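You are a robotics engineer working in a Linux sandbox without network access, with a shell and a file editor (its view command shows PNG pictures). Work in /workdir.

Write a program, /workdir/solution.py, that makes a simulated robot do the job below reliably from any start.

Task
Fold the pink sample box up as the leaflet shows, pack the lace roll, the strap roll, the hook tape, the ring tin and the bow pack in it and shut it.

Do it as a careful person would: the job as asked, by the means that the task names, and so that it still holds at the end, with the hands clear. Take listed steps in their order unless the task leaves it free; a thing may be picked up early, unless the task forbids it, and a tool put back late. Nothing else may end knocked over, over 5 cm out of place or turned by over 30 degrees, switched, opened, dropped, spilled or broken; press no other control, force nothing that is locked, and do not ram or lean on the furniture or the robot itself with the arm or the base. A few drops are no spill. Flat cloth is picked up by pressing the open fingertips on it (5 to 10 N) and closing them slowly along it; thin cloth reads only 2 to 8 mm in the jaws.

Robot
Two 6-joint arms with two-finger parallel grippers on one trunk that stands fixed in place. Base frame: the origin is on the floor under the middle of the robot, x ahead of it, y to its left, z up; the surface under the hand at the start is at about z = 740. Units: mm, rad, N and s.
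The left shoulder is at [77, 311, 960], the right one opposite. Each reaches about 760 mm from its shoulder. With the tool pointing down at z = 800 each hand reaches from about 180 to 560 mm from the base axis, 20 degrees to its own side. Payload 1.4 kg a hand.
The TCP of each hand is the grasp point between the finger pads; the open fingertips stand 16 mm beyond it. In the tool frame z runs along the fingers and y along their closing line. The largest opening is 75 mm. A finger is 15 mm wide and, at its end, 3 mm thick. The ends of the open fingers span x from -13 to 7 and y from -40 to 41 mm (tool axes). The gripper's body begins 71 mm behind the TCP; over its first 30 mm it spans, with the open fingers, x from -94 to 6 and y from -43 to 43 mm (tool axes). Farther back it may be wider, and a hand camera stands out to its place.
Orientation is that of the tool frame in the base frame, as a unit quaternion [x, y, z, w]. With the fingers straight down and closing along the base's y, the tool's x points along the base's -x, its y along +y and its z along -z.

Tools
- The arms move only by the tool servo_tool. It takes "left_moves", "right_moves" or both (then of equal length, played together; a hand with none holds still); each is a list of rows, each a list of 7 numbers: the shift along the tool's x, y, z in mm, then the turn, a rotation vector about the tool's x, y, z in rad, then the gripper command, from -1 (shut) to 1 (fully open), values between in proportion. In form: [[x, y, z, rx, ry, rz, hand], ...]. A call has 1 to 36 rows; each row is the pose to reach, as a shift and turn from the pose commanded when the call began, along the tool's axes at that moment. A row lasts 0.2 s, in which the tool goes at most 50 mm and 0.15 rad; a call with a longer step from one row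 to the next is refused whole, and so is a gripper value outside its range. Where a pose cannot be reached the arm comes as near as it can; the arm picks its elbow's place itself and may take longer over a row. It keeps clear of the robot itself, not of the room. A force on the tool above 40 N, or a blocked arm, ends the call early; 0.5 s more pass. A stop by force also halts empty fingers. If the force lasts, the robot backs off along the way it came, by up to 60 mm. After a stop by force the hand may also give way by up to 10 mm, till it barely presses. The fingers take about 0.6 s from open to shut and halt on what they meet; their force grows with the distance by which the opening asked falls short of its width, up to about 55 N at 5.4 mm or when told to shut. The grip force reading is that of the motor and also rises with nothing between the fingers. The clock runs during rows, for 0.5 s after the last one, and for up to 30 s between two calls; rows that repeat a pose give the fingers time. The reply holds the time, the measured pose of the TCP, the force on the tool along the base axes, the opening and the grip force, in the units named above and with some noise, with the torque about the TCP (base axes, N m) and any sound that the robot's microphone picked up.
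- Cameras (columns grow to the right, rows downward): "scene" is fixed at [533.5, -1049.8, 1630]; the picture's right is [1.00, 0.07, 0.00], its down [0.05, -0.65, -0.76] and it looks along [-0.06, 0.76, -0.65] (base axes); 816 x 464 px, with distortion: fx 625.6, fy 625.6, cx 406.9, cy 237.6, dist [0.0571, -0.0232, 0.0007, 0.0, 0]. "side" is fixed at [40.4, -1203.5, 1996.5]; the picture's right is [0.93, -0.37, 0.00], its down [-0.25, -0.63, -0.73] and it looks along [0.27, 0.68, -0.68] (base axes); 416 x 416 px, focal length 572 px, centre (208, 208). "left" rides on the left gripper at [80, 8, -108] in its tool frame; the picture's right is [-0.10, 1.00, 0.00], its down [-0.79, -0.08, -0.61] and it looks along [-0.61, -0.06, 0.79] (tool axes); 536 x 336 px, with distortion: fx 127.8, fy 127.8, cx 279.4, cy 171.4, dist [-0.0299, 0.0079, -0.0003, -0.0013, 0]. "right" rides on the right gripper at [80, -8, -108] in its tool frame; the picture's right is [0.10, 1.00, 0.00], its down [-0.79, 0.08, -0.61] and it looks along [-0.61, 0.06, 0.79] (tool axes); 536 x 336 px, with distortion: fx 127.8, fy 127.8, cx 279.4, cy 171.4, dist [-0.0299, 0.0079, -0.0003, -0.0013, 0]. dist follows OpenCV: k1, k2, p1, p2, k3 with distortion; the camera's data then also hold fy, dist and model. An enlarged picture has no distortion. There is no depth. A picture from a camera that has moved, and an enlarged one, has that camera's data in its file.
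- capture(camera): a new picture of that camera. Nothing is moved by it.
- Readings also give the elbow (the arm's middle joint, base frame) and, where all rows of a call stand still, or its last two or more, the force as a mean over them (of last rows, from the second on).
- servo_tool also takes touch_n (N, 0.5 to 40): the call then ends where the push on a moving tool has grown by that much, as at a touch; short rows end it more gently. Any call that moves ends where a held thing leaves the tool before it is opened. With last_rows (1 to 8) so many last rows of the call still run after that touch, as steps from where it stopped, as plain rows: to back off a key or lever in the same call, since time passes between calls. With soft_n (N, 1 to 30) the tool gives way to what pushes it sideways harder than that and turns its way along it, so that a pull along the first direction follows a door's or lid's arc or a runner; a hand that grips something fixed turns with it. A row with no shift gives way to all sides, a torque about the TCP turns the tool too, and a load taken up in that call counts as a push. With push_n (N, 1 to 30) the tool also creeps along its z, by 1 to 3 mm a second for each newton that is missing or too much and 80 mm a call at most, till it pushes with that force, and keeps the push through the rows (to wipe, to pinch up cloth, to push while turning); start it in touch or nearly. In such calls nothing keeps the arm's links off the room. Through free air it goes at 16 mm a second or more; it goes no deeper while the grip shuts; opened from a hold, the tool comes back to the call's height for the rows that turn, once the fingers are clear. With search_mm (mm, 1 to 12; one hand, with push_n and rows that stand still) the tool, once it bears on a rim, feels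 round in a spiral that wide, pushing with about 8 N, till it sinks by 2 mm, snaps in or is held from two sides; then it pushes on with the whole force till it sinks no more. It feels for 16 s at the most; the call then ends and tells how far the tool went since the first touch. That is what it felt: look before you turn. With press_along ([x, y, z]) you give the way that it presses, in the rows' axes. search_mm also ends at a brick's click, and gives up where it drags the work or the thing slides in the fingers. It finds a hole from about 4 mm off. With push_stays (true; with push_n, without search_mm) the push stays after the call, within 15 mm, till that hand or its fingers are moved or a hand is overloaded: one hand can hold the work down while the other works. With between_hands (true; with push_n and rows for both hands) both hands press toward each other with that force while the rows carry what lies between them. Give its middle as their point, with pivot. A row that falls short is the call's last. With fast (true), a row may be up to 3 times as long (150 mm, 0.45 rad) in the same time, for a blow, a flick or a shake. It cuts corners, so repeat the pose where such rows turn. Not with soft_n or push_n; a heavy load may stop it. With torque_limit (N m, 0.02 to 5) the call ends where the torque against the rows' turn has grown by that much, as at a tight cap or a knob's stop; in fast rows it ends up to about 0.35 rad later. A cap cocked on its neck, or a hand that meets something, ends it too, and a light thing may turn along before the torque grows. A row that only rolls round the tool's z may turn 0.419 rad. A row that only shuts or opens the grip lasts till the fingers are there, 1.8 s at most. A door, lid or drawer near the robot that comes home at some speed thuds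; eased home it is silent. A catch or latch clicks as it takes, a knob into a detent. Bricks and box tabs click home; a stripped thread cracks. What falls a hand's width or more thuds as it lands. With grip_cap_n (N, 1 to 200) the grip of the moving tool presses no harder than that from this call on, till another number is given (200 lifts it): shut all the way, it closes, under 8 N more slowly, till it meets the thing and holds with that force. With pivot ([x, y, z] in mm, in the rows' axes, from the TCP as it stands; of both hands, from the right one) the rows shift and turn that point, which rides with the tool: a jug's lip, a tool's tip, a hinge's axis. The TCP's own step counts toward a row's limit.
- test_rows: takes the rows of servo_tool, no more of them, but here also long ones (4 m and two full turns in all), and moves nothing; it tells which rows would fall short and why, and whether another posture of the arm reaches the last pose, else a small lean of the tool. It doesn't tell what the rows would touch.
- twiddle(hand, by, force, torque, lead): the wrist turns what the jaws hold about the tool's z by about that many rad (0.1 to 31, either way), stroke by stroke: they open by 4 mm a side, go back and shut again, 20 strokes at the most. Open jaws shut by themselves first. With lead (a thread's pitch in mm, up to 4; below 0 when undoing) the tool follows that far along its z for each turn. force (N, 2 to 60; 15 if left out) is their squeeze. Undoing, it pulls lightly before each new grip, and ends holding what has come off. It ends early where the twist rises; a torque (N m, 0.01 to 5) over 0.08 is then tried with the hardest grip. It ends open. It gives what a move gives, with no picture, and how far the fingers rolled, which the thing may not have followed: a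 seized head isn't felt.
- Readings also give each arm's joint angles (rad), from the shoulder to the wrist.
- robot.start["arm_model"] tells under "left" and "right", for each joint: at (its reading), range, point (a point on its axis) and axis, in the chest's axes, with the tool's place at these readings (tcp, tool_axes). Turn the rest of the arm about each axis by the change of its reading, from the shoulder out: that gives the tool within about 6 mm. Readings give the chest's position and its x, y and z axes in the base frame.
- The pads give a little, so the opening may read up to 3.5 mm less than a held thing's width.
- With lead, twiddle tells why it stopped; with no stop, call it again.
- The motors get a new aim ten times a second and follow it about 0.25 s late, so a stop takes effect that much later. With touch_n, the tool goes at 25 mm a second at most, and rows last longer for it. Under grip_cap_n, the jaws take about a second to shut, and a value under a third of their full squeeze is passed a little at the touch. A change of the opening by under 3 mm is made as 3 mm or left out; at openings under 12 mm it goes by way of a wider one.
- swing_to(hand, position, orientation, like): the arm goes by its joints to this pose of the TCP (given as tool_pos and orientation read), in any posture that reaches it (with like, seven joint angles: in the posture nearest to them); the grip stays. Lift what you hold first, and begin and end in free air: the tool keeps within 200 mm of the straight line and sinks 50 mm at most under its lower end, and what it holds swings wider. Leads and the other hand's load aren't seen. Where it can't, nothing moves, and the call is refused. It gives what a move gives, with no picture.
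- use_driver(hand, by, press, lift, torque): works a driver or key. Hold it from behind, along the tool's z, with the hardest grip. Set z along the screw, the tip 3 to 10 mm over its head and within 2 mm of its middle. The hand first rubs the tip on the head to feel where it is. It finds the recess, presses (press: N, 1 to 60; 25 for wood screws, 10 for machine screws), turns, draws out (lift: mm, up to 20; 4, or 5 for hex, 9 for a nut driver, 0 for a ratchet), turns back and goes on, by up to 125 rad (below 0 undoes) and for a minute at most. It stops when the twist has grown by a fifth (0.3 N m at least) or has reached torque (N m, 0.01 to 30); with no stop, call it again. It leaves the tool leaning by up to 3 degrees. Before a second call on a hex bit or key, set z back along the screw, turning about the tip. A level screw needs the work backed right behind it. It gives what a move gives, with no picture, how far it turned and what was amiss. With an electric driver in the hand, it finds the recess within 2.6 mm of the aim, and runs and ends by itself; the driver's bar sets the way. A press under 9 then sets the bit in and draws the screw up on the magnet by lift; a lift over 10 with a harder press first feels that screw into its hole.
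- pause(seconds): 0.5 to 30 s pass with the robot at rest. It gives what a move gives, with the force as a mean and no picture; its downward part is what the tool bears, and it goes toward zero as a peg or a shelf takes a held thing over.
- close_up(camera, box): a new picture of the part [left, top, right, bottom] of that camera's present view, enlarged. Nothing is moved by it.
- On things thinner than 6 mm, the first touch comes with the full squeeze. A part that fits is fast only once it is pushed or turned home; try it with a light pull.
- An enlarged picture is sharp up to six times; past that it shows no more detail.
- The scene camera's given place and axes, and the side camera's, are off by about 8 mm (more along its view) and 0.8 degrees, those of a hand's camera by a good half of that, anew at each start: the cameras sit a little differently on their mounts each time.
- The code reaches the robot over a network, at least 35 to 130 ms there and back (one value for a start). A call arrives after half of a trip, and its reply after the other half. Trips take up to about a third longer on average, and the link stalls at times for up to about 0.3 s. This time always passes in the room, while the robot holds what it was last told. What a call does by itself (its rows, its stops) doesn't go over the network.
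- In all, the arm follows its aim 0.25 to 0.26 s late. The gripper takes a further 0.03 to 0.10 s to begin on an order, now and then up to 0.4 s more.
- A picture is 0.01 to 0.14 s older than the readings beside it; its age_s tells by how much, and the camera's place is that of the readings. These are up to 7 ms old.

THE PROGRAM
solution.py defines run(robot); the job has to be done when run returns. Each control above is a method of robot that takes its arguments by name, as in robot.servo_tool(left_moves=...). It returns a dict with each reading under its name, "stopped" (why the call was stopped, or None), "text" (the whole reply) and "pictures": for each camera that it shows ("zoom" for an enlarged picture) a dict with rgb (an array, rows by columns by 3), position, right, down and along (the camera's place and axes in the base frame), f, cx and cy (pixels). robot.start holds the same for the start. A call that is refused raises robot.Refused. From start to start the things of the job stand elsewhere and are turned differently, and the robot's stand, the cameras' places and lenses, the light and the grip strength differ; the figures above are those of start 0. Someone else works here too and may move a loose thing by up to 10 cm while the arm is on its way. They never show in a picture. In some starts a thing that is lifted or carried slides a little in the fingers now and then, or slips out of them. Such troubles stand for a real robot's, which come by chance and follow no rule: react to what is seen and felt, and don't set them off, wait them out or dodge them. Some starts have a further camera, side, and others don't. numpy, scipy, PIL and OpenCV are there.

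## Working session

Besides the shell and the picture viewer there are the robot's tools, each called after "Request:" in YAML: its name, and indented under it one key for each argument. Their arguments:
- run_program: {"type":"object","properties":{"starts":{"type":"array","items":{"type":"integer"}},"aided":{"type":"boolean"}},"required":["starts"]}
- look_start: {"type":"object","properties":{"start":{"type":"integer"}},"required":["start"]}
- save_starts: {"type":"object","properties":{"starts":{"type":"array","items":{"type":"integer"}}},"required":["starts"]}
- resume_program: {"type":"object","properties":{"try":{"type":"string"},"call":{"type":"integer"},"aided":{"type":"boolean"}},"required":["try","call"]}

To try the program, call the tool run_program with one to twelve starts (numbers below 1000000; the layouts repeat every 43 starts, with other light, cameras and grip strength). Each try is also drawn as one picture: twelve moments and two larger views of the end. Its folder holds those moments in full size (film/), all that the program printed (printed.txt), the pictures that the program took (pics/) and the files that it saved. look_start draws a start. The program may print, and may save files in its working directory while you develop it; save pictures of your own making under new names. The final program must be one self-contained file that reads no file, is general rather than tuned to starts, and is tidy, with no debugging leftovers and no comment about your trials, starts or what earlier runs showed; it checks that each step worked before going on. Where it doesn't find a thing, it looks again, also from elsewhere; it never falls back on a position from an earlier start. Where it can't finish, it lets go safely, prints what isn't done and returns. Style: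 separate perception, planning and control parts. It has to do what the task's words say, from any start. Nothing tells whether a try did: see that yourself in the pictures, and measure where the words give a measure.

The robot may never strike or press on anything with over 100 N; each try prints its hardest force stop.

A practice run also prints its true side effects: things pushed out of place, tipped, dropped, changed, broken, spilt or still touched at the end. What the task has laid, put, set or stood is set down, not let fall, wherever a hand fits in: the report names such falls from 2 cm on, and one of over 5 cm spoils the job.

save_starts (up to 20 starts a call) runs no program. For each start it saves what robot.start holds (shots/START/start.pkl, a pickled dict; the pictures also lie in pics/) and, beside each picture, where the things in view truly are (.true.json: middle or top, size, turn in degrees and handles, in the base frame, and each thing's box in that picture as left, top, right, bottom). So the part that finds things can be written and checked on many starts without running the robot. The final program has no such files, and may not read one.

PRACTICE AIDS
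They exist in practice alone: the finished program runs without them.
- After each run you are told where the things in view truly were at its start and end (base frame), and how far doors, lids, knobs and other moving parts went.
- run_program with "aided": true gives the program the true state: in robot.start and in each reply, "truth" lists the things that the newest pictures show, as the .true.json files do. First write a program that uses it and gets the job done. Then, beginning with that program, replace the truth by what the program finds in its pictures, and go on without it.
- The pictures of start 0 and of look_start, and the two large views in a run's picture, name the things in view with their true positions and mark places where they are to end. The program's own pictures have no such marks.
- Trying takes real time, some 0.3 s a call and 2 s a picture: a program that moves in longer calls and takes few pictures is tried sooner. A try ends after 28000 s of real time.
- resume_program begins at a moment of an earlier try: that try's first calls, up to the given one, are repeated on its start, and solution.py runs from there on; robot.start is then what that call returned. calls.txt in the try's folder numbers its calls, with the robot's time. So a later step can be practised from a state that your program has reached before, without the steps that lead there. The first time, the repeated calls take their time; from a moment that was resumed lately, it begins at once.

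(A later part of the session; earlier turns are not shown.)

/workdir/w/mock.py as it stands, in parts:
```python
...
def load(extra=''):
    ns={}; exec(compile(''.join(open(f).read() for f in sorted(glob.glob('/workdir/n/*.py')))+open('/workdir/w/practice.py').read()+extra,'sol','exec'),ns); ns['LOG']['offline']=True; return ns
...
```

```bash
cd /workdir && cat n/d_control.py && cat w/snap.py w/peeps.py w/practice.py w/lg.py
```

```text
# ---------------------------------------------------------------------------
# Control: soft arms brought to true poses, with set forces
# ---------------------------------------------------------------------------

SMALL_TURNS = Rotation.from_rotvec(sorted(itertools.product(np.linspace(-0.3, 0.3, 17), repeat=3), key=np.linalg.norm)[:2500]).as_matrix()


class Aim:
    """A true tool pose; the force that the point `tip` is to exert there; the opening to ask for."""

    def __init__(self, tool, width=None, force=None, tip=TIP):
        self.tool, self.width, self.tip = tool, width, np.asarray(tip, float)
        self.force = np.zeros(3) if force is None else force


def aim_tip(axes, point, width=None, force=None, tip=TIP):
    return Aim(pose(axes, point - axes @ tip), width, force, tip)


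def shifted_aim(aim, shift):
    return Aim(shifted(aim.tool, shift), aim.width, None, aim.tip)


class Arm:
    def __init__(self, side, start):
        self.side, self.sign = side, 1 if side == "left" else -1
        self.kin = Kinematics(start, side)
        self.mount, self.offsets, self.flex = np.eye(4), np.zeros(6), LINK_FLEX.copy()
        self.eye, self.cast = np.eye(4), np.zeros(2)        # its camera's misplacement and colour cast
        self.bias = np.zeros(6)
        self.read(start)
        self.resync()
        self.opening, self.adrift = min(75.0, self.width), False

    def read(self, reply):
        key = self.side + "_"
        if key + "tool_pos" in reply:
            self.reading = pose(Rotation.from_quat(reply[key + "orientation"]).as_matrix(), reply[key + "tool_pos"])
            self.q = self.kin.solve(self.reading)[0]
            self.force = np.array(reply.get(key + "mean force", reply[key + "ft_force"]))
            self.width, self.squeeze = reply[key + "width"], reply[key + "finger_force"]

    def resync(self):
        """Take the measured pose for the commanded one, as the robot does (to within some mm) at a stop."""
        self.commanded, self.wanted, self.passed = self.reading.copy(), self.q.copy(), self.q.copy()
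        self.load, self.play = np.zeros(6), np.zeros(6)
        self.aim = Aim(self.true())

    def pose_at(self, q, load=0):
        """Where the tool truly is at these joint readings."""
        return self.mount @ self.kin.forward(q + self.offsets + self.flex * (self.kin.gravity(q) - load))

    def true(self):
        return self.pose_at(self.q, self.load)

    def tip(self):
        """Where the point that was aimed last truly is."""
        return apply(self.true(), self.aim.tip)

    def is_astray(self):
        """Whether the tool is farther from its commanded pose than soft joints account for."""
        miss = inverse(self.commanded) @ self.reading
        return length(miss[:3, 3]) + 150 * length(rotvec(miss[:3, :3])) > 18

    def joints(self, tool):
        """The joint readings at which the tool truly has this pose, and their margin."""
        q, margin = self.kin.solve(inverse(self.mount) @ tool)
        q = q - self.offsets
        q = q - self.flex * self.kin.gravity(q)
        return q, np.minimum(margin, self.kin.margin(q))

    def nearest(self, aim):
        """The joints for an aim. At the end of the arm's reach the tool is turned about its tip, as little as will do."""
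        q, margin = self.joints(aim.tool)
        if margin > 0.015:
            return q
        tools = np.tile(aim.tool, (len(SMALL_TURNS), 1, 1))
        tools[:, :3, :3] = SMALL_TURNS @ aim.tool[:3, :3]
        tools[:, :3, 3] = apply(aim.tool, aim.tip) - tools[:, :3, :3] @ aim.tip
        q, margin = self.joints(tools)
        if margin.max() <= 0.015:
            raise Trouble("the %s arm does not reach so far" % self.side)
        return q[np.argmax(margin > 0.015)]

    def pushing(self, q, tip, force):
        """The joints to command so that the tip exerts a force at these joints, and the torques of that force."""
        T, points, axes = self.kin.chain(q)
        torques = np.sum(np.cross(axes, carry(T, tip)[..., None, :] - points) * force[..., None, :], -1) / 1000
        return q + torques * (1 / STIFFNESS + self.flex), torques

    def row(self, q, opening):
        """The row for these joints, led through the backlash, and the pose that it commands."""
        self.play = np.clip(self.play + 2 * (q - self.passed), -BACKLASH, BACKLASH)
        self.passed = q
        T = self.kin.forward(q + self.play)
        step = inverse(self.commanded) @ T
        return [*map(float, step[:3, 3]), *map(float, rotvec(step[:3, :3])), float(np.clip(opening / 37.5 - 1, -1, 1))], T


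class Rig:
    """Both arms of the robot."""

    def __init__(self, robot):
        self.robot = robot
        self.arms = Arm("left", robot.start), Arm("right", robot.start)
        self.clicks, self.restless = 0, False

    def other(self, arm):
        return self.arms[arm is self.arms[0]]

    def call(self, name, **arguments):
        reply, before = getattr(self.robot, name)(**arguments), np.array([arm.q for arm in self.arms])
        for arm in self.arms:
            arm.read(reply)
        self.restless = np.abs([arm.q for arm in self.arms] - before).max() > 0.008
        self.clicks += sum(line.count("click") for line in reply["text"].splitlines() if line.startswith("heard"))
        return reply

    def move(self, paths, step=30, turn=0.12, hold=0, swing=False, **options):
        """Lead arms through aims, straight or (swing) by their joints."""
        step, turn = min(step, 38), min(turn, 0.125)
        tracks = {arm: [(arm.wanted, arm.opening)] for arm in paths}
        for aims in zip(*paths.values()):
            legs = {}
            for arm, aim in zip(paths, aims):
                start, opening = tracks[arm][-1]
                end = start
                if aim.tool is not None:
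                    arm.goal = arm.nearest(aim)
                    end, arm.load = arm.pushing(arm.goal, aim.tip, aim.force)
                    end, arm.aim = arm.kin.within(end + arm.bias, 0.008), aim
                legs[arm] = start, end, opening if aim.width is None else aim.width
            count = max(self.rows_needed(arm, *legs[arm][:2], step, turn, swing) for arm in paths)
            for arm, (start, end, opening) in legs.items():
                tracks[arm] += [(q, opening) for q in self.leg(arm, start, end, count, swing)]
        tracks = {arm: track[1:] + track[-1:] * hold for arm, track in tracks.items()}
        for first in range(0, len(next(iter(tracks.values()))), 36):
            rows = {arm: [arm.row(*point) for point in track[first:first + 36]] for arm, track in tracks.items()}
            reply = self.call("servo_tool", **{arm.side + "_moves": [r[0] for r in rows[arm]] for arm in paths}, **options)
            for arm in paths:
                arm.commanded = rows[arm][-1][1]
                arm.wanted, arm.opening = tracks[arm][first + len(rows[arm]) - 1]
            if reply["stopped"] or "out of reach" in reply["text"]:
                reason = reply["stopped"] or "out of reach"
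                for arm in paths:
                    arm.adrift = True
                    if reply["stopped"]:
                        arm.resync()
                raise (Slip if "left the tool" in reason else Trouble)("a move fell short: " + reason)

    @staticmethod
    def leg(arm, start, end, count, swing):
        shares = np.arange(1, count) / count
        if swing:
            return [start + t * (end - start) for t in shares] + [end]
        A, B = arm.kin.forward(start), arm.kin.forward(end)
        return [arm.kin.within(arm.kin.solve(between(A, B, t))[0], 0.006) for t in shares] + [end]

    def rows_needed(self, arm, start, end, step, turn, swing):
        probes = 6 if swing else 1
        poses = [arm.kin.forward(q) for q in [start] + self.leg(arm, start, end, probes, swing)]
        strides = [inverse(A) @ B for A, B in zip(poses, poses[1:])]
        need = max(max(length(D[:3, 3]) / step, length(rotvec(D[:3, :3])) / turn) for D in strides)
        return max(1, int(np.ceil(need * probes)))

    def anchor(self, arm):
        """In free air: agree with the robot on the commanded pose, which it drops at a stop or when something leaves the fingers."""
        if arm.is_astray():
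            self.come_to_rest()
        if arm.adrift or arm.is_astray():
            arm.adrift, target = False, arm.reading.copy()
            try:
                self.call("swing_to", hand=arm.side, position=target[:3, 3].tolist(), like=np.insert(arm.q, 2, 0).tolist(),
                          orientation=Rotation.from_matrix(target[:3, :3]).as_quat().tolist())
            except self.robot.Refused:
                target = arm.reading.copy()
            arm.resync()
            arm.commanded = target

    def settle(self, arm, tolerance=0.8):
        """In free air, or against something that yields: trim the command until the tool rests on its aim."""
        for _ in range(3):
            miss = inverse(arm.aim.tool) @ arm.true()
            if length(miss[:3, 3]) + 50 * length(rotvec(miss[:3, :3])) < tolerance:
                return
            arm.bias = np.clip(arm.bias + 0.7 * (arm.goal - arm.q), -0.04, 0.04)
            self.move({arm: [Aim(arm.aim.tool, None, arm.aim.force, arm.aim.tip)]}, hold=2)

    def knead(self, arm, aims, **options):
        """A move in which the card may come off a finger, which the robot takes for a loss and stops at."""
        for _ in range(3):
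            with contextlib.suppress(Slip):
                return self.move({arm: aims}, **options)
            aims = aims[-1:]

    def grip(self, arm, width, hold=0, **options):
        self.move({arm: [Aim(None, width)]}, hold=hold, **options)

    def shift(self, arm, vector, **options):
        """Take the force off the tool, then move it without turning."""
        shares = (0, 1) if arm.aim.force.any() else (1,)
        self.move({arm: [Aim(shifted(arm.aim.tool, share * vector), tip=arm.aim.tip) for share in shares]}, **options)

    def unload(self, arm):
        """Take the force off a tool, wherever it has got to."""
        arm.bias[:] = 0
        self.move({arm: [Aim(arm.true(), tip=arm.aim.tip)]}, step=14, hold=1)

    def wait(self, seconds):
        self.call("pause", seconds=seconds)

    def come_to_rest(self):
        for _ in range(4):
            if self.restless:
                self.wait(0.6)


def snap(tag, half=70, at=(0, -90, 30)):
    """True folds, and a picture from the scene camera."""
    rig = LOG['job'].rig
    cam = LOG.setdefault('scene', None) or rig.call('capture', camera='scene')['pictures']['scene']; LOG['scene'] = cam
    c = apply(LOG['job'].carton.place, at) - np.array(cam['position'])
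    u = cam['cx'] + cam['f'] * (c @ np.array(cam['right'])) / (c @ np.array(cam['along'])); v = cam['cy'] + cam['f'] * (c @ np.array(cam['down'])) / (c @ np.array(cam['along']))
    r = rig.call('close_up', camera='scene', box=[int(u - half), int(v - half * 0.6), int(u + half), int(v + half * 0.6)])
    t = true_carton(); P = inverse(t.place); out = []
    for a in LOG.get('watch', []):
        out += [a.side[0], apply(P @ a.true(), a.aim.tip).round() + [0, 82, 0], 'aim', (apply(P @ a.aim.tool, a.aim.tip).round() + [0, 82, 0])[1:], 'w%.0f/%.0f' % (a.width, a.squeeze), 'F', (P[:3, :3] @ felt(a))[1:]]
    old = LOG.setdefault('snapped', {}); now = {k: round(t.folds[k]) for k in NAMES}; now['box'] = (*t.place[:2, 3].round().astype(int).tolist(), round(yaw_of(t.place) / DEG))
    say(tag, *out, ' '.join('%s=%s' % (short(k), v) for k, v in now.items() if old.get(k, 0) != v)); old.update(now)
def felt(a):
    T, points, axes = a.kin.chain(a.q); J = np.cross(axes, carry(T, a.aim.tip) - points) / 1000
    tau = (a.wanted - a.q) * STIFFNESS; w = np.array([1, 1, 1, 2, 2, 2.0])
    return np.linalg.lstsq(J * w[:, None], tau * w, rcond=None)[0]
def probe(a, tag=''):
    """The tip by the readings and by the hand's camera against the true carton; the felt force; the true folds."""
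    e = LOG['job'].eyes; v = e.shoot(a, edge_points(e.carton)); t = true_carton(); P = inverse(t.place)
    f = Fit(v.without(e.room.things), t, np.r_[[2 * DEG] * 3, [8] * 3, [0.3] * len(NAMES)], v.tool[:3, 3]).refine()
    show = lambda p: (p + [0, 81.6, 0])[1:].round().astype(int)
    old = LOG.setdefault('snapped', {}); now = {k: round(t.folds[k]) for k in NAMES}; now['box'] = (*t.place[:2, 3].round().astype(int).tolist(), round(yaw_of(t.place) / DEG))
    say(tag, 'aim', show(apply(P @ a.aim.tool, a.aim.tip)), 'read', show(apply(P @ a.true(), a.aim.tip)), 'cam', show(apply(inverse(f.carton.place) @ v.tool, a.aim.tip)), 'F', (P[:3, :3] @ felt(a))[1:],
        'w%.0f/%.0f' % (a.width, a.squeeze), ' '.join('%s=%s' % (short(k), v) for k, v in now.items() if old.get(k, 0) != v)); old.update(now)

def peep(a, tag, names):
    """Cheap: some true folds, the tip by the readings, the felt force."""
    LOG['job'].rig.call('close_up', camera=a.side, box=[100, 0, 436, 200])
    t = true_carton(); T = LOG['truth']
    if not t: return
    P = inverse(t.place)
    say('    ', tag, a.side[0], (apply(P @ a.true(), a.aim.tip) + [0, 81.6, 0]).round(), 'w%.1f/%.0f' % (a.width, a.squeeze),
        ' '.join('%s=%.0f%s' % (short(k), T[k]['now'], '' if k in LOG['fresh'] else '?') for k in names), t.place[:2, 3].round(), round(yaw_of(t.place) / DEG))
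@wrap(Skills, 'seat_tabs')
def _(old, self, roll, carton):
    peep(roll.arm, 'rolled', RollOver.PANELS); old(self, roll, carton); peep(roll.arm, 'seated', RollOver.PANELS[:3])
LIDS = 'back wall', 'lid', 'lid flap', 'left lid wing', 'right lid wing'
@wrap(Skills, 'back_up')
def _(old, self, chock, carton):
    peep(self.rig.other(chock.arm), 'over', LIDS); old(self, chock, carton)
@wrap(Skills, 'lead_flap')
def _(old, self, tuck, *a):
    settle = Rig.settle
    def spy(rig, arm, tolerance): settle(rig, arm, tolerance); peep(arm, 'lead', LIDS[:3])
    Rig.settle = spy
    try: r = old(self, tuck, *a)
    finally: Rig.settle = settle
    peep(tuck.arm, 'pressed %s' % r, LIDS); return r

# ---- practice scaffolding (logging only) ----
import pickle, time, base64, zlib, traceback
np.set_printoptions(precision=1, suppress=True, linewidth=200)
def short(k): return ''.join(w[0] for w in k.split()) if ' ' in k else k
ARMKEYS = 'adrift mount offsets flex eye cast bias commanded wanted passed play load opening goal reading q width'.split()
def state_of(job):
    e = job.eyes; r = job.room
    return copy.deepcopy(dict(arms=[{**{k: getattr(a, k) for k in ARMKEYS if hasattr(a, k)}, 'aim_': vars(a.aim)} for a in job.arms],
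        cams=[{k: v for k, v in vars(e.cameras[a]).items() if k != 'arm'} for a in job.arms],
        carton=e.carton and (e.carton.place, e.carton.folds), spreads=e.spreads, outcomes=e.outcomes, clicks=job.rig.clicks,
        room={k: v for k, v in vars(r).items() if k not in ('things', 'rivals')}, things=[(t.place, t.packed) for t in r.things], n=LOG['n'], time=LOG['time'], gauge=LOG['gauge']))
def restore(job, s):
    e = job.eyes; s = copy.deepcopy(s)
    for a, d, c in zip(job.arms, s['arms'], s['cams']):
        aim = d.pop('aim_'); vars(a).update(d); a.aim = Aim(None); vars(a.aim).update(aim); vars(e.cameras[a]).update(c, arm=a)
    e.carton = s['carton'] and Carton(*s['carton']); e.spreads, e.outcomes, job.rig.clicks = s['spreads'], s['outcomes'], s['clicks']
    vars(job.room).update(s['room']); LOG['gauge'] = s.get('gauge', np.eye(4))
    for t, (p, k) in zip(job.room.things, s['things']): t.place, t.packed, t.seen = p, k, p is not None
LOG = dict(moves=[], n=0, truth={}, fresh=[], shots=[], states={}, job=None, time=0, old={}, gauge=np.eye(4))
def say(*a):
    if LOG.get('offline') or a[0] in ('FINISHED', 'FAILED'): print('%d/%ds' % (LOG['n'], LOG['time']), *a, flush=True)
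    if not LOG.get('offline'): print('%d/%ds' % (LOG['n'], LOG['time']), *a, file=open('log.txt', 'a'), flush=True)
def flush():
    if LOG.get('offline'): return
    pickle.dump(dict(shots=LOG['shots'], states=LOG['states'], kin=[vars(a.kin) for a in LOG['job'].arms]), open('log.pkl', 'wb'))
def true_carton():
    T = LOG['truth']; b = T.get('pink sample box')
    return b and Carton(LOG['gauge'] @ level(*b['centre'][:2], 740, b['yaw'] * DEG), {k: t['now'] for k, t in T.items() if 'now' in t})
def wrap(cls, name):
    def deco(f):
        old = getattr(cls, name); setattr(cls, name, lambda *a, **k: f(old, *a, **k))
    return deco
@wrap(Rig, 'call')
def _(old, self, name, **k):
    r = old(self, name, **k); LOG['n'] += 1; LOG['time'] = r.get('time_s', LOG['time'])
    if name == 'close_up':
        LOG['reply'] = r; LOG['fresh'] = [t['name'].replace('pink sample box ', '') for t in r.get('truth', [])]
        for t in r.get('truth', []): LOG['truth'][t['name'].replace('pink sample box ', '')] = t
    else:
        extra = [l for l in r['text'].split('\n') if not l.startswith(('left_', 'right_', 'time_s', 'chest', 'stops so', 'left joints', 'right joints'))]
        if extra: say('NOTE', extra)
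    return r
@wrap(Eyes, 'shoot')
def _(old, self, arm, points=None, box=None):
    v = old(self, arm, points, box)
    if not LOG.get('offline'):
        p = dict(LOG['reply']['pictures']['zoom']); p['rgb'] = cv2.imencode('.png', p['rgb'])[1]
        LOG['shots'].append(dict(n=LOG['n'], side=arm.side, picture=p, state=state_of(LOG['job']), truth=dict(LOG['truth']), fresh=LOG['fresh'], doing=LOG['job'].doing))
        v.shot = LOG['shots'][-1]
    return v
def errors(c):
    t = true_carton()
    if not t: return ''
    bad = ' '.join('%s:%+.0f' % (short(k), c.folds[k] - t.folds[k]) for k in NAMES if k in LOG['fresh'] and abs(c.folds[k] - t.folds[k]) > 1.6)
    return 'err %s %.1f %s' % (c.place[:3, 3] - t.place[:3, 3], wrapped(yaw_of(c.place) - yaw_of(t.place)) / DEG, bad)
@wrap(Eyes, 'track')
def _(old, self, view, drift):
    t0 = time.process_time(); ok = old(self, view, drift); f = self.fit; c = f.carton
    if hasattr(view, 'shot'): view.shot['drift'] = drift
    ch = ' '.join('%s=%.0f' % (short(k), v) for k, v in c.folds.items() if abs(v - LOG['old'].get(k, 0)) > 2.5)
    if ok: LOG['old'] = {k: v if abs(v - LOG['old'].get(k, 0)) > 2.5 else LOG['old'].get(k, 0) for k, v in c.folds.items()}
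    say(' see', view.arm.side[0], '' if ok else 'BAD', '%.2f/%d/%.2f' % (f.share, f.support.sum(), f.stray), '(%d %d %d)' % (*c.place[:2, 3], yaw_of(c.place) / DEG), ch, '|', errors(c), '%.1fs' % (time.process_time() - t0))
    return ok
@wrap(Eyes, 'sight_blank')
def _(old, self, view):
    ok = old(self, view)
    if hasattr(view, 'shot'): view.shot['blank'] = True
    if ok and true_carton(): LOG['gauge'] = self.carton.place @ inverse(true_carton().place) @ LOG['gauge']
    say(' blank', view.arm.side[0], ok, ('miss %.1f' % self.calibration.miss[-1], len(self.calibration.sightings), len(self.calibration.places), str(self.carton.place[:3, 3])) if ok else '')
    return ok
def thing_error(t):
    T = LOG['truth'].get(t.name)
    if t.place is None or not T: return '%s -' % t.name
    return '%s %s%s%s' % (t.name.split()[0], t.place[:2, 3] - apply(LOG['gauge'], T['centre'])[:2], '' if t.is_round else ' %.0f' % ((yaw_of(t.place) / DEG - T['yaw'] + 90) % 180 - 90), ' TILT %s' % T['tilt'] if T['tilt'] else '')
@wrap(Eyes, 'find_things')
def _(old, self, views, reach=None):
    things = [t for t in self.room.things if not t.seen]; m = old(self, views, reach); say(' things', '; '.join(thing_error(t) + ' %.2f' % t.score for t in things)); return m
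@wrap(Eyes, 'find_room')
def _(old, self, views):
    ok = old(self, views); r = self.room; say(' room', ok, r.near_edge, np.array(r.ends), r.leaflet_foot, np.array(r.leaflet_span), [a.cast.round(2).tolist() for a in self.rig.arms]); return ok
@wrap(Eyes, 'spot')
def _(old, self, view, thing, reach=None):
    s, p = old(self, view, thing, reach)
    if reach and reach < 50:
        t = copy.copy(thing); t.place = p; say(' spot %.2f' % s, thing_error(t), 'moved', p[:2, 3] - thing.place[:2, 3])
        if hasattr(view, 'shot'): view.shot['spot'] = thing.name, reach
    return s, p
def describe(m):
    d = dict(vars(m)); d = {**(vars(d['grip']) if 'grip' in d else {}), **d}
    return '%s(%s %s)' % (type(m).__name__, m.arm.side[0], ' '.join('%s=%s' % (k, d[k]) for k in ('name', 'side', 'lean', 'along', 'spot', 'turn', 'tilt', 'first', 'follow') if k in d))
for _name in 'raise_panel crease bend_back draw drag fold_ear lock_front crease_lid stand_lid shut_lid transfer'.split():
    @wrap(Skills, _name)
    def _(old, self, *a, _name=_name):
        say('>>', _name, ' '.join(describe(m) if hasattr(m, 'arm') else str(m) for m in a), 'cost %.1f' % LOG.get('cost', -1),
            *((a[0].place[:2, 3].round(), '->', a[1].place[:2, 3].round(), apply(inverse(self.carton.place), a[1].place[:3, 3])[:2].round()) if _name == 'transfer' else ()))
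        try: return old(self, *a)
        except Trouble as t:
            say('TROUBLE', str(t)[:100]); [say('      ', m[2]) for m in LOG['moves'][-3:]]; raise
        finally: flush()
@wrap(Planner, 'meet')
def _(old, self, *a):
    r = old(self, *a); LOG['cost'] = r[0]; return r
@wrap(Planner, 'grasps')
def _(old, self, *a):
    r = old(self, *a); LOG['cost'] = r[0]; return r
@wrap(Planner, 'best_place')
def _(old, self, carton, *a):
    t0 = time.process_time(); cost = LOG.get('cost', -1); p, things = old(self, carton, *a)
    say('best_place from cost %.1f:' % cost, None if p is None else 'stay' if p is carton.place else (p[:2, 3], round(yaw_of(p) / DEG)), [t.name for t in things or []], '%.0fs' % (time.process_time() - t0)); return p, things
@wrap(Planner, 'route')
def _(old, self, arm, *a):
    way, cost = old(self, arm, *a)
    if cost > 2.5: say('route', arm.side, 'cost %.1f' % cost)
    return way, cost
@wrap(Skills, 'stroke')
def _(old, self, grip, dip, squeeze, peak):
    n = LOG['n']; r = old(self, grip, dip, squeeze, peak)
    say('  stroke dip %d sq %.0f peak %.0f' % (dip, squeeze, peak), r, ' '.join(w for k, w, _ in LOG['moves'] if k > n and not w.startswith('7') ), 'true %.0f' % grip.rest(true_carton()) if true_carton() else '')
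    return r
@wrap(Rig, 'move')
def _(old, self, paths, **k):
    try: return old(self, paths, **k)
    finally:
        for a in paths:
            P = inverse(LOG['job'].skills.carton.place)
            LOG['moves'] = LOG['moves'][-15:] + [(LOG['n'], '%.1f/%.0f' % (a.width, a.squeeze), '%d %s tip %s aim %s F %s ask %.0f w %.1f/%.0f' % (
                LOG['n'], a.side[0], apply(P @ a.true(), a.aim.tip).round(), apply(P @ a.aim.tool, a.aim.tip).round(), (P[:3, :3] @ a.force).round(), a.opening, a.width, a.squeeze))]
def mark(job):
    LOG['states'][LOG['n']] = state_of(job); say('== state:', job.doing)
@wrap(Job, 'arrange')
def _(old, self, *a):
    mark(self); return old(self, *a)
@wrap(Job, 'pack')
def _(old, self, thing, *a):
    if not thing.packed: self.doing = thing.name + str(a); mark(self)
    return old(self, thing, *a)
class Stop(Exception): pass
RESUME = []
def main(job): job.run()
def run(robot):
    if RESUME:
        s = min((pickle.loads(zlib.decompress(base64.b64decode(r))) for r in RESUME), key=lambda s: sum(length(a['reading'][:3, 3] - robot.start[k + '_tool_pos']) for a, k in zip(s['arms'], SIDES)) + 5 * abs(s.get('time', 0) - robot.start['time_s']) * ('time' in s)); LOG['n'] = s['n']
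        Camera.__init__, keep = lambda *a: None, Camera.__init__
        robot.start.setdefault('pictures', {}).update({k: robot.start['pictures'].get(k) for k in SIDES})
        job = Job(robot); Camera.__init__ = keep; restore(job, s); job.survey = lambda: None
        for a in job.arms: a.read(robot.start)
    else:
        job = Job(robot)
    LOG['job'] = job
    for t in robot.start.get('truth', []): LOG['truth'][t['name'].replace('pink sample box ', '')] = t
    try:
        main(job); say('FINISHED')
    except (Trouble, robot.Refused) as t:
        say('FAILED', job.doing, repr(t))
    except Stop: say("FINISHED", "stop")
    except Exception:
        traceback.print_exc(file=__import__('sys').stdout)
    finally:
        mark(job); flush()
@wrap(Arm, 'nearest')
def _(old, self, aim):
    try: return old(self, aim)
    except Trouble:
        q = self.joints(aim.tool)[0]; say('REACH', (q - self.kin.within(q)).round(2).tolist(), q.round(2).tolist(), self.wanted.round(2).tolist(), aim.tool[:3, 3], [f.name for f in traceback.extract_stack()[-8:-1] if f.name not in ('_', '<lambda>')]); raise
"""lg.py run [start|all] [from] [to] : compact log"""
import sys,glob,re
run=int(sys.argv[1]); st=sys.argv[2] if len(sys.argv)>2 and sys.argv[2]!='all' else '*'
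lo=int(sys.argv[3]) if len(sys.argv)>3 else 0; hi=int(sys.argv[4]) if len(sys.argv)>4 else 1e9
for d in sorted(glob.glob('/workdir/runs/%03d_start%s'%(run,st))):
    print('#####',d.split('/')[-1]); out=''
    for l in open(d+'/log.txt'):
        head,_,t=l.rstrip().partition(' '); n=int(head.split('/')[0]); t=t.strip()
        if not lo<=n<=hi or re.match(r'blank . True|== state|room',t): continue
        if t.startswith('see'):
            m=re.match(r'see (.) (BAD)? ?(\S+) \((.*?)\) (.*?) ?\| ?(?:err \[(.*?)\] (\S+) (.*?))? ?\S+s$',t)
            if not m: out+=' ?'+t; continue
            e=[float(x) for x in (m[6] or '0 0 0').split()]; big=[w for w in (m[8] or '').split() if abs(int(w.split(':')[1]))>4]
            q=m[3].split('/')
            out+=' {%s%s%s%s%s}'%('BAD ' if m[2] else '',m[5],' E%.0f,%.0f,%s'%(e[0],e[1],m[7]) if max(map(abs,e[:2]))>4.5 or abs(float(m[7] or 0))>1.8 else '',' !'+','.join(big) if big else '',' q'+m[3] if float(q[0])<0.78 or float(q[2])>0.12 else '')
        elif t.startswith('stroke'): out+=' '+t.replace('stroke ','').replace(' None','').replace('dip ','d').replace(' sq ','s').replace(' peak ','p').replace('true ','=')+';'
        elif t.startswith('spot'): out+=' ['+re.sub(r'\s+',' ',t[5:])+']'
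        elif t.startswith('NOTE') and 'heard' in t: out+=' <'+re.sub(r"NOTE|heard|[\[\]']|:",'',t).strip()[:60]+'>'
        else:
            t=re.sub(r'name=|side=|Straddle|\.0\b','',t).replace('lean=','L').replace('along=','A').replace('turn=','T').replace('tilt=','t').replace('spot=','')
            out+='\n%d %s'%(n,re.sub(r'\s+',' ',t)[:170])
    print(out.replace(' {}','.'))
    p=open(d+'/printed.txt').read()
    if 'Traceback' in p: print(p[p.index('Traceback'):][-900:])
```

```bash
cd /workdir && ls runs | tail -30 && for s in 8 9 10 11 12 13 14; do echo "--- $s"; grep -n -E "lock_front|rolled|seated|click" runs/086_start$s/log.txt | cut -c1-200 | head -14; done
```

```text
078_start2
078_start3
078_start4
078_start5
078_start6
078_start7
079_start6
080_start8
081_start8
082_start0
082_start1
082_start2
082_start3
082_start4
082_start5
082_start6
082_start7
083_start2
084_start2
085_start2
086_start10
086_start11
086_start12
086_start13
086_start14
086_start2
086_start8
086_start9
087_start2
088_start8
--- 8
145:625/1104s >> lock_front RollOver(r name=front wall side=-1 lean=-8 along=0) Hold(l lean=12 spot=(-20, 35) turn=240 tilt=0) cost 2.4
149:659/1164s      rolled r [-1. 12. 10.] w8.8/31 fw=90 wt=72 iw=108 lfe=90 rfe=90 [380.  27.] -9
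150:669/1180s      seated r [ 1. 16. 27.] w28.2/0 fw=87 wt=65 iw=81 [380.  27.] -9
151:671/1181s      rolled r [ 3. 25. 17.] w28.2/0 fw=87 wt=69 iw=83 lfe=89 rfe=89 [380.  26.] -9
152:681/1203s      seated r [ 3. 12. 17.] w27.9/0 fw=90 wt=70 iw=108 [375.  22.] -10
153:683/1204s      rolled r [ 5. 25. 12.] w27.9/0 fw=90 wt=70 iw=108 lfe=90 rfe=90 [375.  22.] -10
154:693/1220s      seated r [ 6. 12. 16.] w27.9/0 fw=90 wt=70 iw=108 [373.  22.] -9
181:804/1431s >> lock_front RollOver(r name=front wall side=-1 lean=-16 along=20) Hold(l lean=12 spot=(0, 35) turn=270 tilt=-25) cost 3.7
199:864/1559s >> lock_front RollOver(r name=front wall side=-1 lean=0 along=-20) Hold(l lean=24 spot=(-20, 35) turn=240 tilt=0) cost 2.9
220:940/1737s >> lock_front RollOver(r name=front wall side=-1 lean=8 along=20) Hold(l lean=12 spot=(0, 20) turn=210 tilt=25) cost 3.4
--- 9
128:569/1021s >> lock_front RollOver(l name=front wall side=1 lean=0 along=0) Hold(r lean=12 spot=(0, 35) turn=300 tilt=0) cost 2.9
132:599/1106s      rolled l [-1. 12.  8.] w8.7/32 fw=90 wt=72 iw=108 lfe=90 rfe=90 [432.  66.] -180
133:609/1122s      seated l [-0. 11. 16.] w27.9/0 fw=90 wt=75 iw=104 [432.  71.] -180
134:611/1123s      rolled l [-4. 22. 12.] w27.9/0 fw=90 wt=75 iw=104 lfe=90 rfe=90 [432.  71.] -180
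135:621/1139s      seated l [-1. 10. 35.] w27.7/0 fw=90 wt=78 iw=101 [431.  68.] 179
136:623/1140s      rolled l [-0. 19. 11.] w27.7/0 fw=90 wt=78 iw=101 lfe=90 rfe=90 [431.  68.] 179
137:629/1151s NOTE ['heard: click, click']
138:633/1156s      seated l [-3. 10. 18.] w28.1/0 fw=89 wt=81 iw=98 [432.  67.] -180
--- 10
116:509/917s >> lock_front RollOver(l name=front wall side=1 lean=0 along=0) Hold(r lean=12 spot=(20, 35) turn=300 tilt=0) cost 2.3
120:538/972s      rolled l [ 0. 11. 11.] w9.7/30 fw=90 wt=70 iw=109 lfe=90 rfe=90 [390.  23.] 172
121:544/983s NOTE ['heard: click, click']
122:548/988s      seated l [-1.  8. 33.] w28.1/0 fw=89 wt=80 iw=99 [390.  24.] 172
--- 11
136:595/1080s >> lock_front RollOver(l name=front wall side=1 lean=0 along=0) Hold(r lean=12 spot=(0, 35) turn=300 tilt=0) cost 2.4
140:630/1144s      rolled l [ 0. 13. 12.] w9.9/33 fw=90 wt=70 iw=108 lfe=90 rfe=90 [368.  13.] 180
141:636/1155s NOTE ['heard: click, click']
142:640/1160s      seated l [-2. 11. 24.] w28.2/0 fw=89 wt=81 iw=98 [369.  13.] 180
--- 12
156:678/1191s >> lock_front RollOver(l name=front wall side=1 lean=0 along=0) Hold(r lean=12 spot=(20, 35) turn=300 tilt=0) cost 2.2
160:712/1253s      rolled l [-1. 10. 10.] w8.8/37 fw=90 wt=72 iw=108 lfe=90 rfe=90 [405.  40.] 170
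161:718/1264s NOTE ['heard: click, click']
162:722/1269s      seated l [-7.  9. 10.] w28.2/0 fw=89 wt=83 iw=96 [407.  40.] 170
--- 13
109:465/883s >> lock_front RollOver(l name=front wall side=1 lean=0 along=0) Hold(r lean=12 spot=(0, 35) turn=300 tilt=0) cost 2.8
113:498/975s      rolled l [ 2. 12. 11.] w9.6/31 fw=90 wt=73 iw=107 lfe=90 rfe=90 [372.  69.] 169
114:505/988s NOTE ['heard: click, click']
115:508/991s      seated l [ 2. 10. 32.] w28.2/0 fw=89 wt=80 iw=99 [374.  70.] 170
--- 14
135:548/998s >> lock_front RollOver(r name=front wall side=-1 lean=-16 along=0) Hold(l lean=12 spot=(-20, 35) turn=240 tilt=0) cost 3.3
139:578/1056s      rolled r [-3. 12. 11.] w8.6/36 fw=90 wt=72 iw=108 lfe=90 rfe=90 [389. -77.] -8
140:588/1073s      seated r [-2. 11. 18.] w28.1/0 fw=90 wt=70 iw=108 [379. -83.] -8
141:590/1074s      rolled r [ 9. 24. 11.] w28.1/0 fw=90 wt=70 iw=108 lfe=90 rfe=90 [379. -83.] -8
142:600/1090s      seated r [13. 11. 34.] w27.7/0 fw=90 wt=76 iw=103 [379. -76.] -8
143:602/1091s      rolled r [11. 19. 10.] w27.7/0 fw=90 wt=76 iw=103 lfe=90 rfe=90 [379. -76.] -8
144:612/1108s      seated r [11.  8. 33.] w28.1/0 fw=90 wt=76 iw=102 [381. -74.] -8
146:621/1122s NOTE ['heard: click, click']
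```

```bash
cd /workdir && sed -n 1,130p n/b_model.py
```

```text
# ---------------------------------------------------------------------------
# Models: arm, hand, carton, the things to pack, and the room
# ---------------------------------------------------------------------------

JOINTS = [0, 1, 3, 4, 5, 6]                                  # the six that move, of the seven read
STIFFNESS = np.array([80, 80, 80, 10, 10, 10.0])             # N m per rad
BACKLASH = np.array([2, 5.5, 3, 3, 3.5, 2]) * 1e-3
LINK_FLEX = np.radians([0, 0.05, 0.15, 0.7, 1.1, 0])         # rad per N m that the readings miss
LINK_MASSES = np.triu(np.tile([1.5, 1.0, 0.45, 0.4, 0.7], (6, 1)), -1)      # what each joint bears, kg
TIP = np.array([0, 0, 16.0])


class Kinematics:
    """One arm's chain. The methods take single values or stacks of them."""

    def __init__(self, start, side):
        model, chest = start["arm_model"][side], np.array(start["chest position"])
        self.at = np.array(model["at"])[JOINTS]
        self.range = np.array(model["range"])[JOINTS]
        self.points = np.array(model["point"])[JOINTS] + chest
        self.axes = unit(np.array(model["axis"])[JOINTS])
        self.spins = np.array([about(a, p, np.pi / 2) - about(a, p, -np.pi / 2) for a, p in zip(self.axes, self.points)]) / 2
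        self.tool = pose(Rotation.from_matrix(np.array(model["tool_axes"]).T).as_matrix(), np.array(model["tcp"]) + chest)
        T, p, a = self.chain(np.array([0, 0, 0, 0, np.pi / 2, 0]))
        forearm = p[3] - p[2]
        self.origin, self.shoulder = p[0], p[1] - p[0]
        self.links = length(p[2] - p[1]), np.hypot(forearm[0], forearm[2]), p[4][2] - p[3][2]
        self.crank = np.arctan2(forearm[0], forearm[2])
        self.range[2, 0] = np.arccos(0.97) - self.crank         # the elbow is never quite stretched
        self.wrist = apply(inverse(T), [p[3][0], p[3][1], p[4][2]])
        self.upright = T[:3, :3]
        self.signs = np.sign([a[0][2], a[4][0], a[5][2]])

    def chain(self, q):
        """The tool's pose, and a point on and the direction of each joint's axis."""
        angle = (q - self.at)[..., None, None]
        links = np.eye(4) + np.sin(angle) * self.spins + (1 - np.cos(angle)) * (self.spins @ self.spins)
        for j in range(1, 6):
            links[..., j, :, :] = links[..., j - 1, :, :] @ links[..., j, :, :]
        return links[..., 5, :, :] @ self.tool, carry(links, self.points), carry(links, self.axes) - links[..., :3, 3]

    def forward(self, q):
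        return self.chain(q)[0]

    def solve(self, T):
        """Joint angles for a tool pose, and their margin to the ends of travel (below 0: no reach)."""
        upper, fore, last = self.links
        wx, wy, wz = np.moveaxis(carry(T, self.wrist) - self.origin, -1, 0)
        yaw = np.arctan2(wy, wx)
        rx, ry, rz = np.moveaxis(T[..., :3, :3] @ self.upright.T, (-2, -1), (0, 1))
        ahead, aside = np.cos(yaw) * rx + np.sin(yaw) * ry, np.cos(yaw) * ry - np.sin(yaw) * rx
        pitch = np.arctan2(ahead[2], rz[2]) % (2 * np.pi)
        out = np.hypot(wx, wy) - self.shoulder[0] - last * np.sin(pitch)
        up = wz - self.shoulder[2] - last * np.cos(pitch)
        c = (out ** 2 + up ** 2 - upper ** 2 - fore ** 2) / (2 * upper * fore)
        bend = np.arccos(np.clip(c, -1, 1))
        lift = np.arctan2(out, up) - np.arctan2(fore * np.sin(bend), upper + fore * np.cos(bend))
        elbow = bend - self.crank
        q = np.stack([yaw * self.signs[0], lift, elbow, pitch - lift - elbow,
                      np.pi / 2 + np.arcsin(np.clip(-aside[2], -1, 1)) * self.signs[1],
                      np.arctan2(aside[0], aside[1]) * self.signs[2]], -1)
        return q, np.minimum(self.margin(q), 4 * (0.97 - c))

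    def margin(self, q):
        return np.minimum(q - self.range[:, 0], self.range[:, 1] - q).min(-1)

    def within(self, q, margin=0.015):
        return np.clip(q, self.range[:, 0] + margin, self.range[:, 1] - margin)

    def gravity(self, q):
        """Joint torques from the arm's own weight."""
        T, p, a = self.chain(q)
        centres = np.concatenate([(p[..., 1:3, :] + p[..., 2:4, :]) / 2, p[..., 3:5, :],
                                  carry(T, np.array([-44, 0, -100.0]))[..., None, :]], -2)
        levers = LINK_MASSES @ centres - LINK_MASSES.sum(1)[:, None] * p
        return -9.81e-3 * (a[..., 0] * levers[..., 1] - a[..., 1] * levers[..., 0])

    def balls(self, q, hand):
        """A hand's balls (x, y, z, radius), then those of the wrist and the links, in the base frame."""
        T, p, _ = self.chain(q)
        wrist = carry(T, self.wrist)
        spine = np.concatenate([p[..., 1:4, :], wrist[..., None, :]], -2)
        centres = np.concatenate([carry(T[..., None, :, :], hand[..., :3]), LINK_BALLS[:, :4] @ spine], -2)
        radii = np.r_[hand.reshape(-1, *hand.shape[-2:])[0, :, 3], LINK_BALLS[:, 4]]
        return np.concatenate([centres, np.broadcast_to(radii[:, None], centres.shape[:-1] + (1,))], -1)


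def both_sides(balls):
    return [(x, side * y, z, r) for x, y, z, r in balls for side in (1, -1)]


# Shares of shoulder, elbow, forearm's end and wrist in each ball's centre; its radius.
LINK_BALLS = np.array([(0, 0, 0, 1, 36), (0, 0, 0.5, 0.5, 40)] + [(0, t, 1 - t, 0, 42) for t in (0, 0.2, 0.4, 0.6, 0.8, 1)]
                      + [(t, 1 - t, 0, 0, 48) for t in (0.25, 0.5)])
FINGER_BALLS = np.array(both_sides([(x, 2, z, 2) for z in (14, 2, -12, -28, -46, -66) for x in (4, -5 - 0.74 * (14 - z))]
                                   + [(-20, 2, -46, 2), (1, 7, -28, 6), (0, 11, -46, 9)]))
HAND_CORE = [(-44, 0, -135, 34), (-44, 0, -178, 36), (84, 0, -108, 25), (50, 0, -135, 14), (15, 0, -138, 14)]
BODY_BALLS = np.array(both_sides([(-74, 23, -91, 20), (-44, 23, -91, 20), (-14, 23, -91, 20),
                                  (-70, 44, -118, 20), (-18, 44, -118, 20)]) + HAND_CORE, float)
# The wider envelope by which the robot keeps its hands apart.
GUARD_BALLS = np.array(both_sides([(8, 52, -5, 22), (-20, 45, -50, 16), (-88, 74, -132, 22), (-55, 78, -130, 20),
                                   (-22, 84, -130, 20), (-95, 28, -82, 16), (-20, 30, -92, 18)]) + HAND_CORE, float)


def hand_balls(width):
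    """The fingers, this far open, and the gripper's body as balls in the tool frame."""
    spread = np.r_[np.sign(FINGER_BALLS[:, 1]), np.zeros(len(BODY_BALLS))][:, None] * [0, 0.5, 0, 0]
    return np.vstack([FINGER_BALLS, BODY_BALLS]) + np.asarray(width, float)[..., None, None] * spread


CARD = 2.8
WALL = 47.0         # the height of a standing wall's top over the table


class Panel:
    """A convex piece of the blank, in the flat: its crease lies `at` from the base's middle, along `out`."""

    def __init__(self, parent, out, at, corners):
        self.parent, self.out = parent, np.array(out, float)
        self.crease = self.out * at + Z * CARD / 2
        self.axis = cross(self.out, Z)
        corners = np.array(corners, float)
        if cv2.contourArea(corners.astype(np.float32), True) < 0:
            corners = corners[::-1]
        self.corners = corners
        sides = np.roll(corners, -1, 0) - corners
        self.normals = unit(np.c_[sides[:, 1], -sides[:, 0]])
        self.offsets = np.sum(self.normals * corners, 1)
```

```bash
cd /workdir && sed -n 130,215p n/b_model.py && cat runs/088_start8/log.txt | cut -c1-220 | tail -40 && python3 - <<'E'
import pickle
L=pickle.load(open('runs/086_start8/log.pkl','rb'))
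for s in L['shots']:
    if 700<s['n']<720: print(s['n'], {k:v for k,v in s['truth'].items() if k in ('front wall','wall top','inner wall')}); break
E
```

```text
        self.offsets = np.sum(self.normals * corners, 1)
        reach = corners @ self.out[:2] - at
        self.depth = reach.max()
        self.edge = np.r_[corners[reach > self.depth - 1].mean(0), CARD / 2]      # the middle of its outer edge


def make_panels():
    """The blank. Its x points to the right side wall and its y from the front strip to the lid."""
    def band(half, near, far, far_half=None):
        far_half = far_half or half
        return [(-half, near), (half, near), (far_half, far), (-far_half, far)]

    def mirrored(sign, corners):
        return [(sign * x, y) for x, y in corners]

    panels = {"base": Panel(None, Y, 0, band(101.5, -81.6, 81.6)),
              "front wall": Panel("base", -Y, 81.6, band(103.3, -81.6, -126.8)),
              "wall top": Panel("front wall", -Y, 126.8, band(98.8, -126.8, -133.3)),
              "inner wall": Panel("wall top", -Y, 133.3, band(98.8, -133.3, -176.5, 95.9)),
              "back wall": Panel("base", Y, 81.6, band(102.5, 81.6, 126.7)),
              "lid": Panel("back wall", Y, 126.7, band(98, 126.7, 279.6)),
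              "lid flap": Panel("lid", Y, 279.6, band(92.4, 279.6, 316.3, 80.6))}
    for name, s in (("right", 1), ("left", -1)):
        panels[name + " side"] = Panel("base", s * X, 101.5, mirrored(
            s, [(101.5, -78.5), (146.5, -78.5), (146.5, 78.5), (101.5, 78.5)]))
        panels[name + " front ear"] = Panel(name + " side", -Y, 78.3, mirrored(
            s, [(104.3, -78.5), (104.3, -137.1), (134.5, -137.1), (144.6, -116.9), (144.6, -78.5)]))
        panels[name + " back ear"] = Panel(name + " side", Y, 78.3, mirrored(
            s, [(104.3, 78.5), (144.6, 78.5), (144.6, 110.4), (134.6, 130.5), (104.3, 130.5)]))
        panels[name + " lid wing"] = Panel("lid", s * X, 97, mirrored(
            s, [(98, 132), (111, 138.1), (119.9, 148), (127.2, 159.6), (134.1, 173.4), (134.2, 258.5), (98, 272.8)]))
    return panels


PANELS = make_panels()
NAMES = list(PANELS)
# The panels' outlines as half planes (n, d), the same number for each.
OUTLINES = np.array([np.resize(np.c_[p.normals, p.offsets], (7, 3)) for p in PANELS.values()])


def outside(points):
    """How far points (..., panel, point, 2) lie outside their panels' outlines."""
    return np.max(OUTLINES[..., :2] @ np.swapaxes(points, -1, -2) - OUTLINES[..., 2:], -2)


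@functools.lru_cache(512)
def folded_frames(angles):
    frames = []
    for panel, angle in zip(PANELS.values(), angles):
        parent = np.eye(4) if panel.parent is None else frames[NAMES.index(panel.parent)]
        frames.append(parent @ about(panel.axis, panel.crease, angle * DEG))
    return np.array(frames)


class Carton:
    """Where the box lies and how far each crease is folded."""

    def __init__(self, place, folds=None):
        self.place = place
        self.folds = {name: 0.0 for name in PANELS}
        self.folds.update(folds or {})

    def folded(self, folds):
        return Carton(self.place, {**self.folds, **folds})

    def placed(self, place):
        return Carton(place, self.folds)

    def frames(self):
        """For each panel, the pose that takes its flat coordinates to the base frame."""
        return self.place @ folded_frames(tuple(self.folds.values()))

    def frame(self, name):
        return self.frames[NAMES.index(name)]

    def corners(self, name):
        corners = PANELS[name].corners
        return apply(self.frame(name), np.c_[corners, np.full(len(corners), CARD / 2)])


def card_gaps(frames, balls):
    """Distances (..., panel, ball) from balls to the panels."""
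    local = (balls[..., None, :, :3] - frames[..., None, :3, 3]) @ frames[..., :3, :3]
    return np.hypot(np.maximum(outside(local[..., :2]), 0), local[..., 2] - CARD / 2) - balls[..., None, :, 3] - CARD / 2

719/0s      begin r [-50.  52. 155.] w74.8/0 fw=90 wt=70 iw=107 lfe=90 rfe=90 [373.  22.] -9
722/1265s  see r  1.00/199/0.00 (373 21 -10) fw=89 wt=84 iw=96 rs=87 rfe=90 rbe=86 ls=89 lfe=80 lbe=85 | err [0.7 0.1 0.6] -1.0 wt:+13 iw:-11 rs:-2 lfe:-10 0.5s
728/1273s press 6 0 15 aim [ 6 49] read [ 9 52] cam [ 7 49] F [ -0.4 -15.6] w0/44 fw=90 wt=71 iw=106 rs=88 rfe=90 rbe=86 ls=88 lfe=90 lbe=86 box=(373, 22, -9)
729/1273s       r [ 2.  9. 52.] w0.0/44 fw=90 wt=71 iw=106 lfe=90 rfe=90 ls=88 rs=88 [373.  22.] -9
730/1273s NOTE ['taken']
731/1273s       
735/1277s  see r  1.00/200/0.00 (373 22 -10)  | err [0.8 0.3 0.5] -0.9 wt:+13 iw:-10 rs:-2 lfe:-9 0.3s
741/1286s press 6 0 22 aim [ 6 49] read [10 53] cam [ 6 49] F [ -0.7 -22.4] w0/45 iw=105
742/1286s       r [ 2. 10. 53.] w0.0/45 fw=90 wt=71 iw=105 lfe=90 rfe=90 ls=88 rs=88 [373.  22.] -9
743/1286s       
748/1292s  see r  1.01/135/0.00 (374 22 -10)  | err [1.2 0.4 0.1] -1.1 wt:+13 iw:-10 rs:-2 lfe:-9 0.1s
753/1299s press 6 45 22 aim [ 7 48] read [11 51] cam [ 8 47] F [ -0.6 -22.2] w0/44 wt=70 iw=106 box=(373, 21, -10)
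754/1299s       r [49. 11. 51.] w0.0/44 fw=90 wt=70 iw=106 lfe=90 rfe=90 ls=88 rs=88 [373.  21.] -10
755/1299s       
760/1305s  see r  0.98/232/0.00 (373 22 -10)  | err [0.4 2.  0.1] 0.1 wt:+12 iw:-11 rs:-2 lfe:-9 0.1s
767/1315s press 6 -45 22 aim [ 8 48] read [12 51] cam [ 8 48] F [ -0.5 -22.5] w0/44 iw=105
768/1315s       r [-42.  12.  51.] w0.0/44 fw=90 wt=70 iw=105 lfe=90 rfe=90 ls=88 rs=88 [373.  21.] -10
769/1315s       
774/1320s  see r  1.00/198/0.00 (373 21 -10)  | err [0.6 0.9 0.3] -0.1 wt:+12 iw:-11 rs:-2 lfe:-9 0.1s
781/1331s press 7 0 29 aim [ 8 48] read [10 47] cam [ 8 47] F [ -1.2 -27.6] w0/44 fw=89 iw=104
782/1331s       r [ 0. 10. 47.] w0.0/44 fw=89 wt=70 iw=104 lfe=90 rfe=90 ls=88 rs=88 [373.  21.] -10
783/1331s       
788/1337s  see r  0.84/125/0.01 (374 21 -10) fw=52 | err [1.5 0.4 0.9] -0.0 wt:+30 iw:+31 rfe:+6 ls:+4 lfe:-3 1.5s
792/1345s press 7 45 29 aim [ 8 49] read [12 47] cam [10 46] F [ -1.2 -27.9] w0/44 fw=56 wt=50 iw=73 rs=90 rfe=88 ls=90 lfe=88
793/1345s       r [47. 12. 47.] w0.0/44 fw=56 wt=50 iw=73 lfe=88 rfe=88 ls=90 rs=90 [373.  21.] -10
794/1345s       
799/1351s  see r  0.89/221/0.01 (373 21 -10) wt=80 iw=93 ls=86 | err [0.3 1.2 0.5] 0.2 wt:+30 iw:+28 rfe:+7 lfe:-2 lbe:-2 2.2s
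806/1363s press 7 -45 29 aim [ 8 48] read [14 47] cam [12 48] F [ -1.3 -27.1] w0/45 wt=49 iw=74 rfe=89 lfe=89
807/1363s       r [-44.  14.  47.] w0.0/45 fw=56 wt=49 iw=74 lfe=89 rfe=89 ls=90 rs=90 [373.  21.] -10
808/1363s       
809/1366s FINISHED stop
809/1366s == state: finding the blank and the things
718 {'front wall': {'name': 'pink sample box front wall', 'centre': [365.0, -60.0, 764.0], 'moves': 'turns', 'axis': [-0.98, 0.18, 0.0], 'pivot': [365.0, -60.0, 741.0], 'now': 89.6, 'shut_open': [90.0, 0.0]}, 'wall top': {'name': 'pink sample box wall top', 'centre': [366.0, -57.0, 788.0], 'moves': 'turns', 'axis': [-0.98, 0.18, 0.0], 'pivot': [365.0, -60.0, 787.0], 'now': 70.3, 'shut_open': [90.0, 0.0]}, 'inner wall': {'name': 'pink sample box inner wall', 'centre': [367.0, -52.0, 767.0], 'handles': [[367.0, -52.0, 753.0]], 'moves': 'turns', 'axis': [-0.98, 0.18, 0.0], 'pivot': [366.0, -54.0, 789.0], 'now': 106.9, 'shut_open': [90.0, 0.0]}}
```

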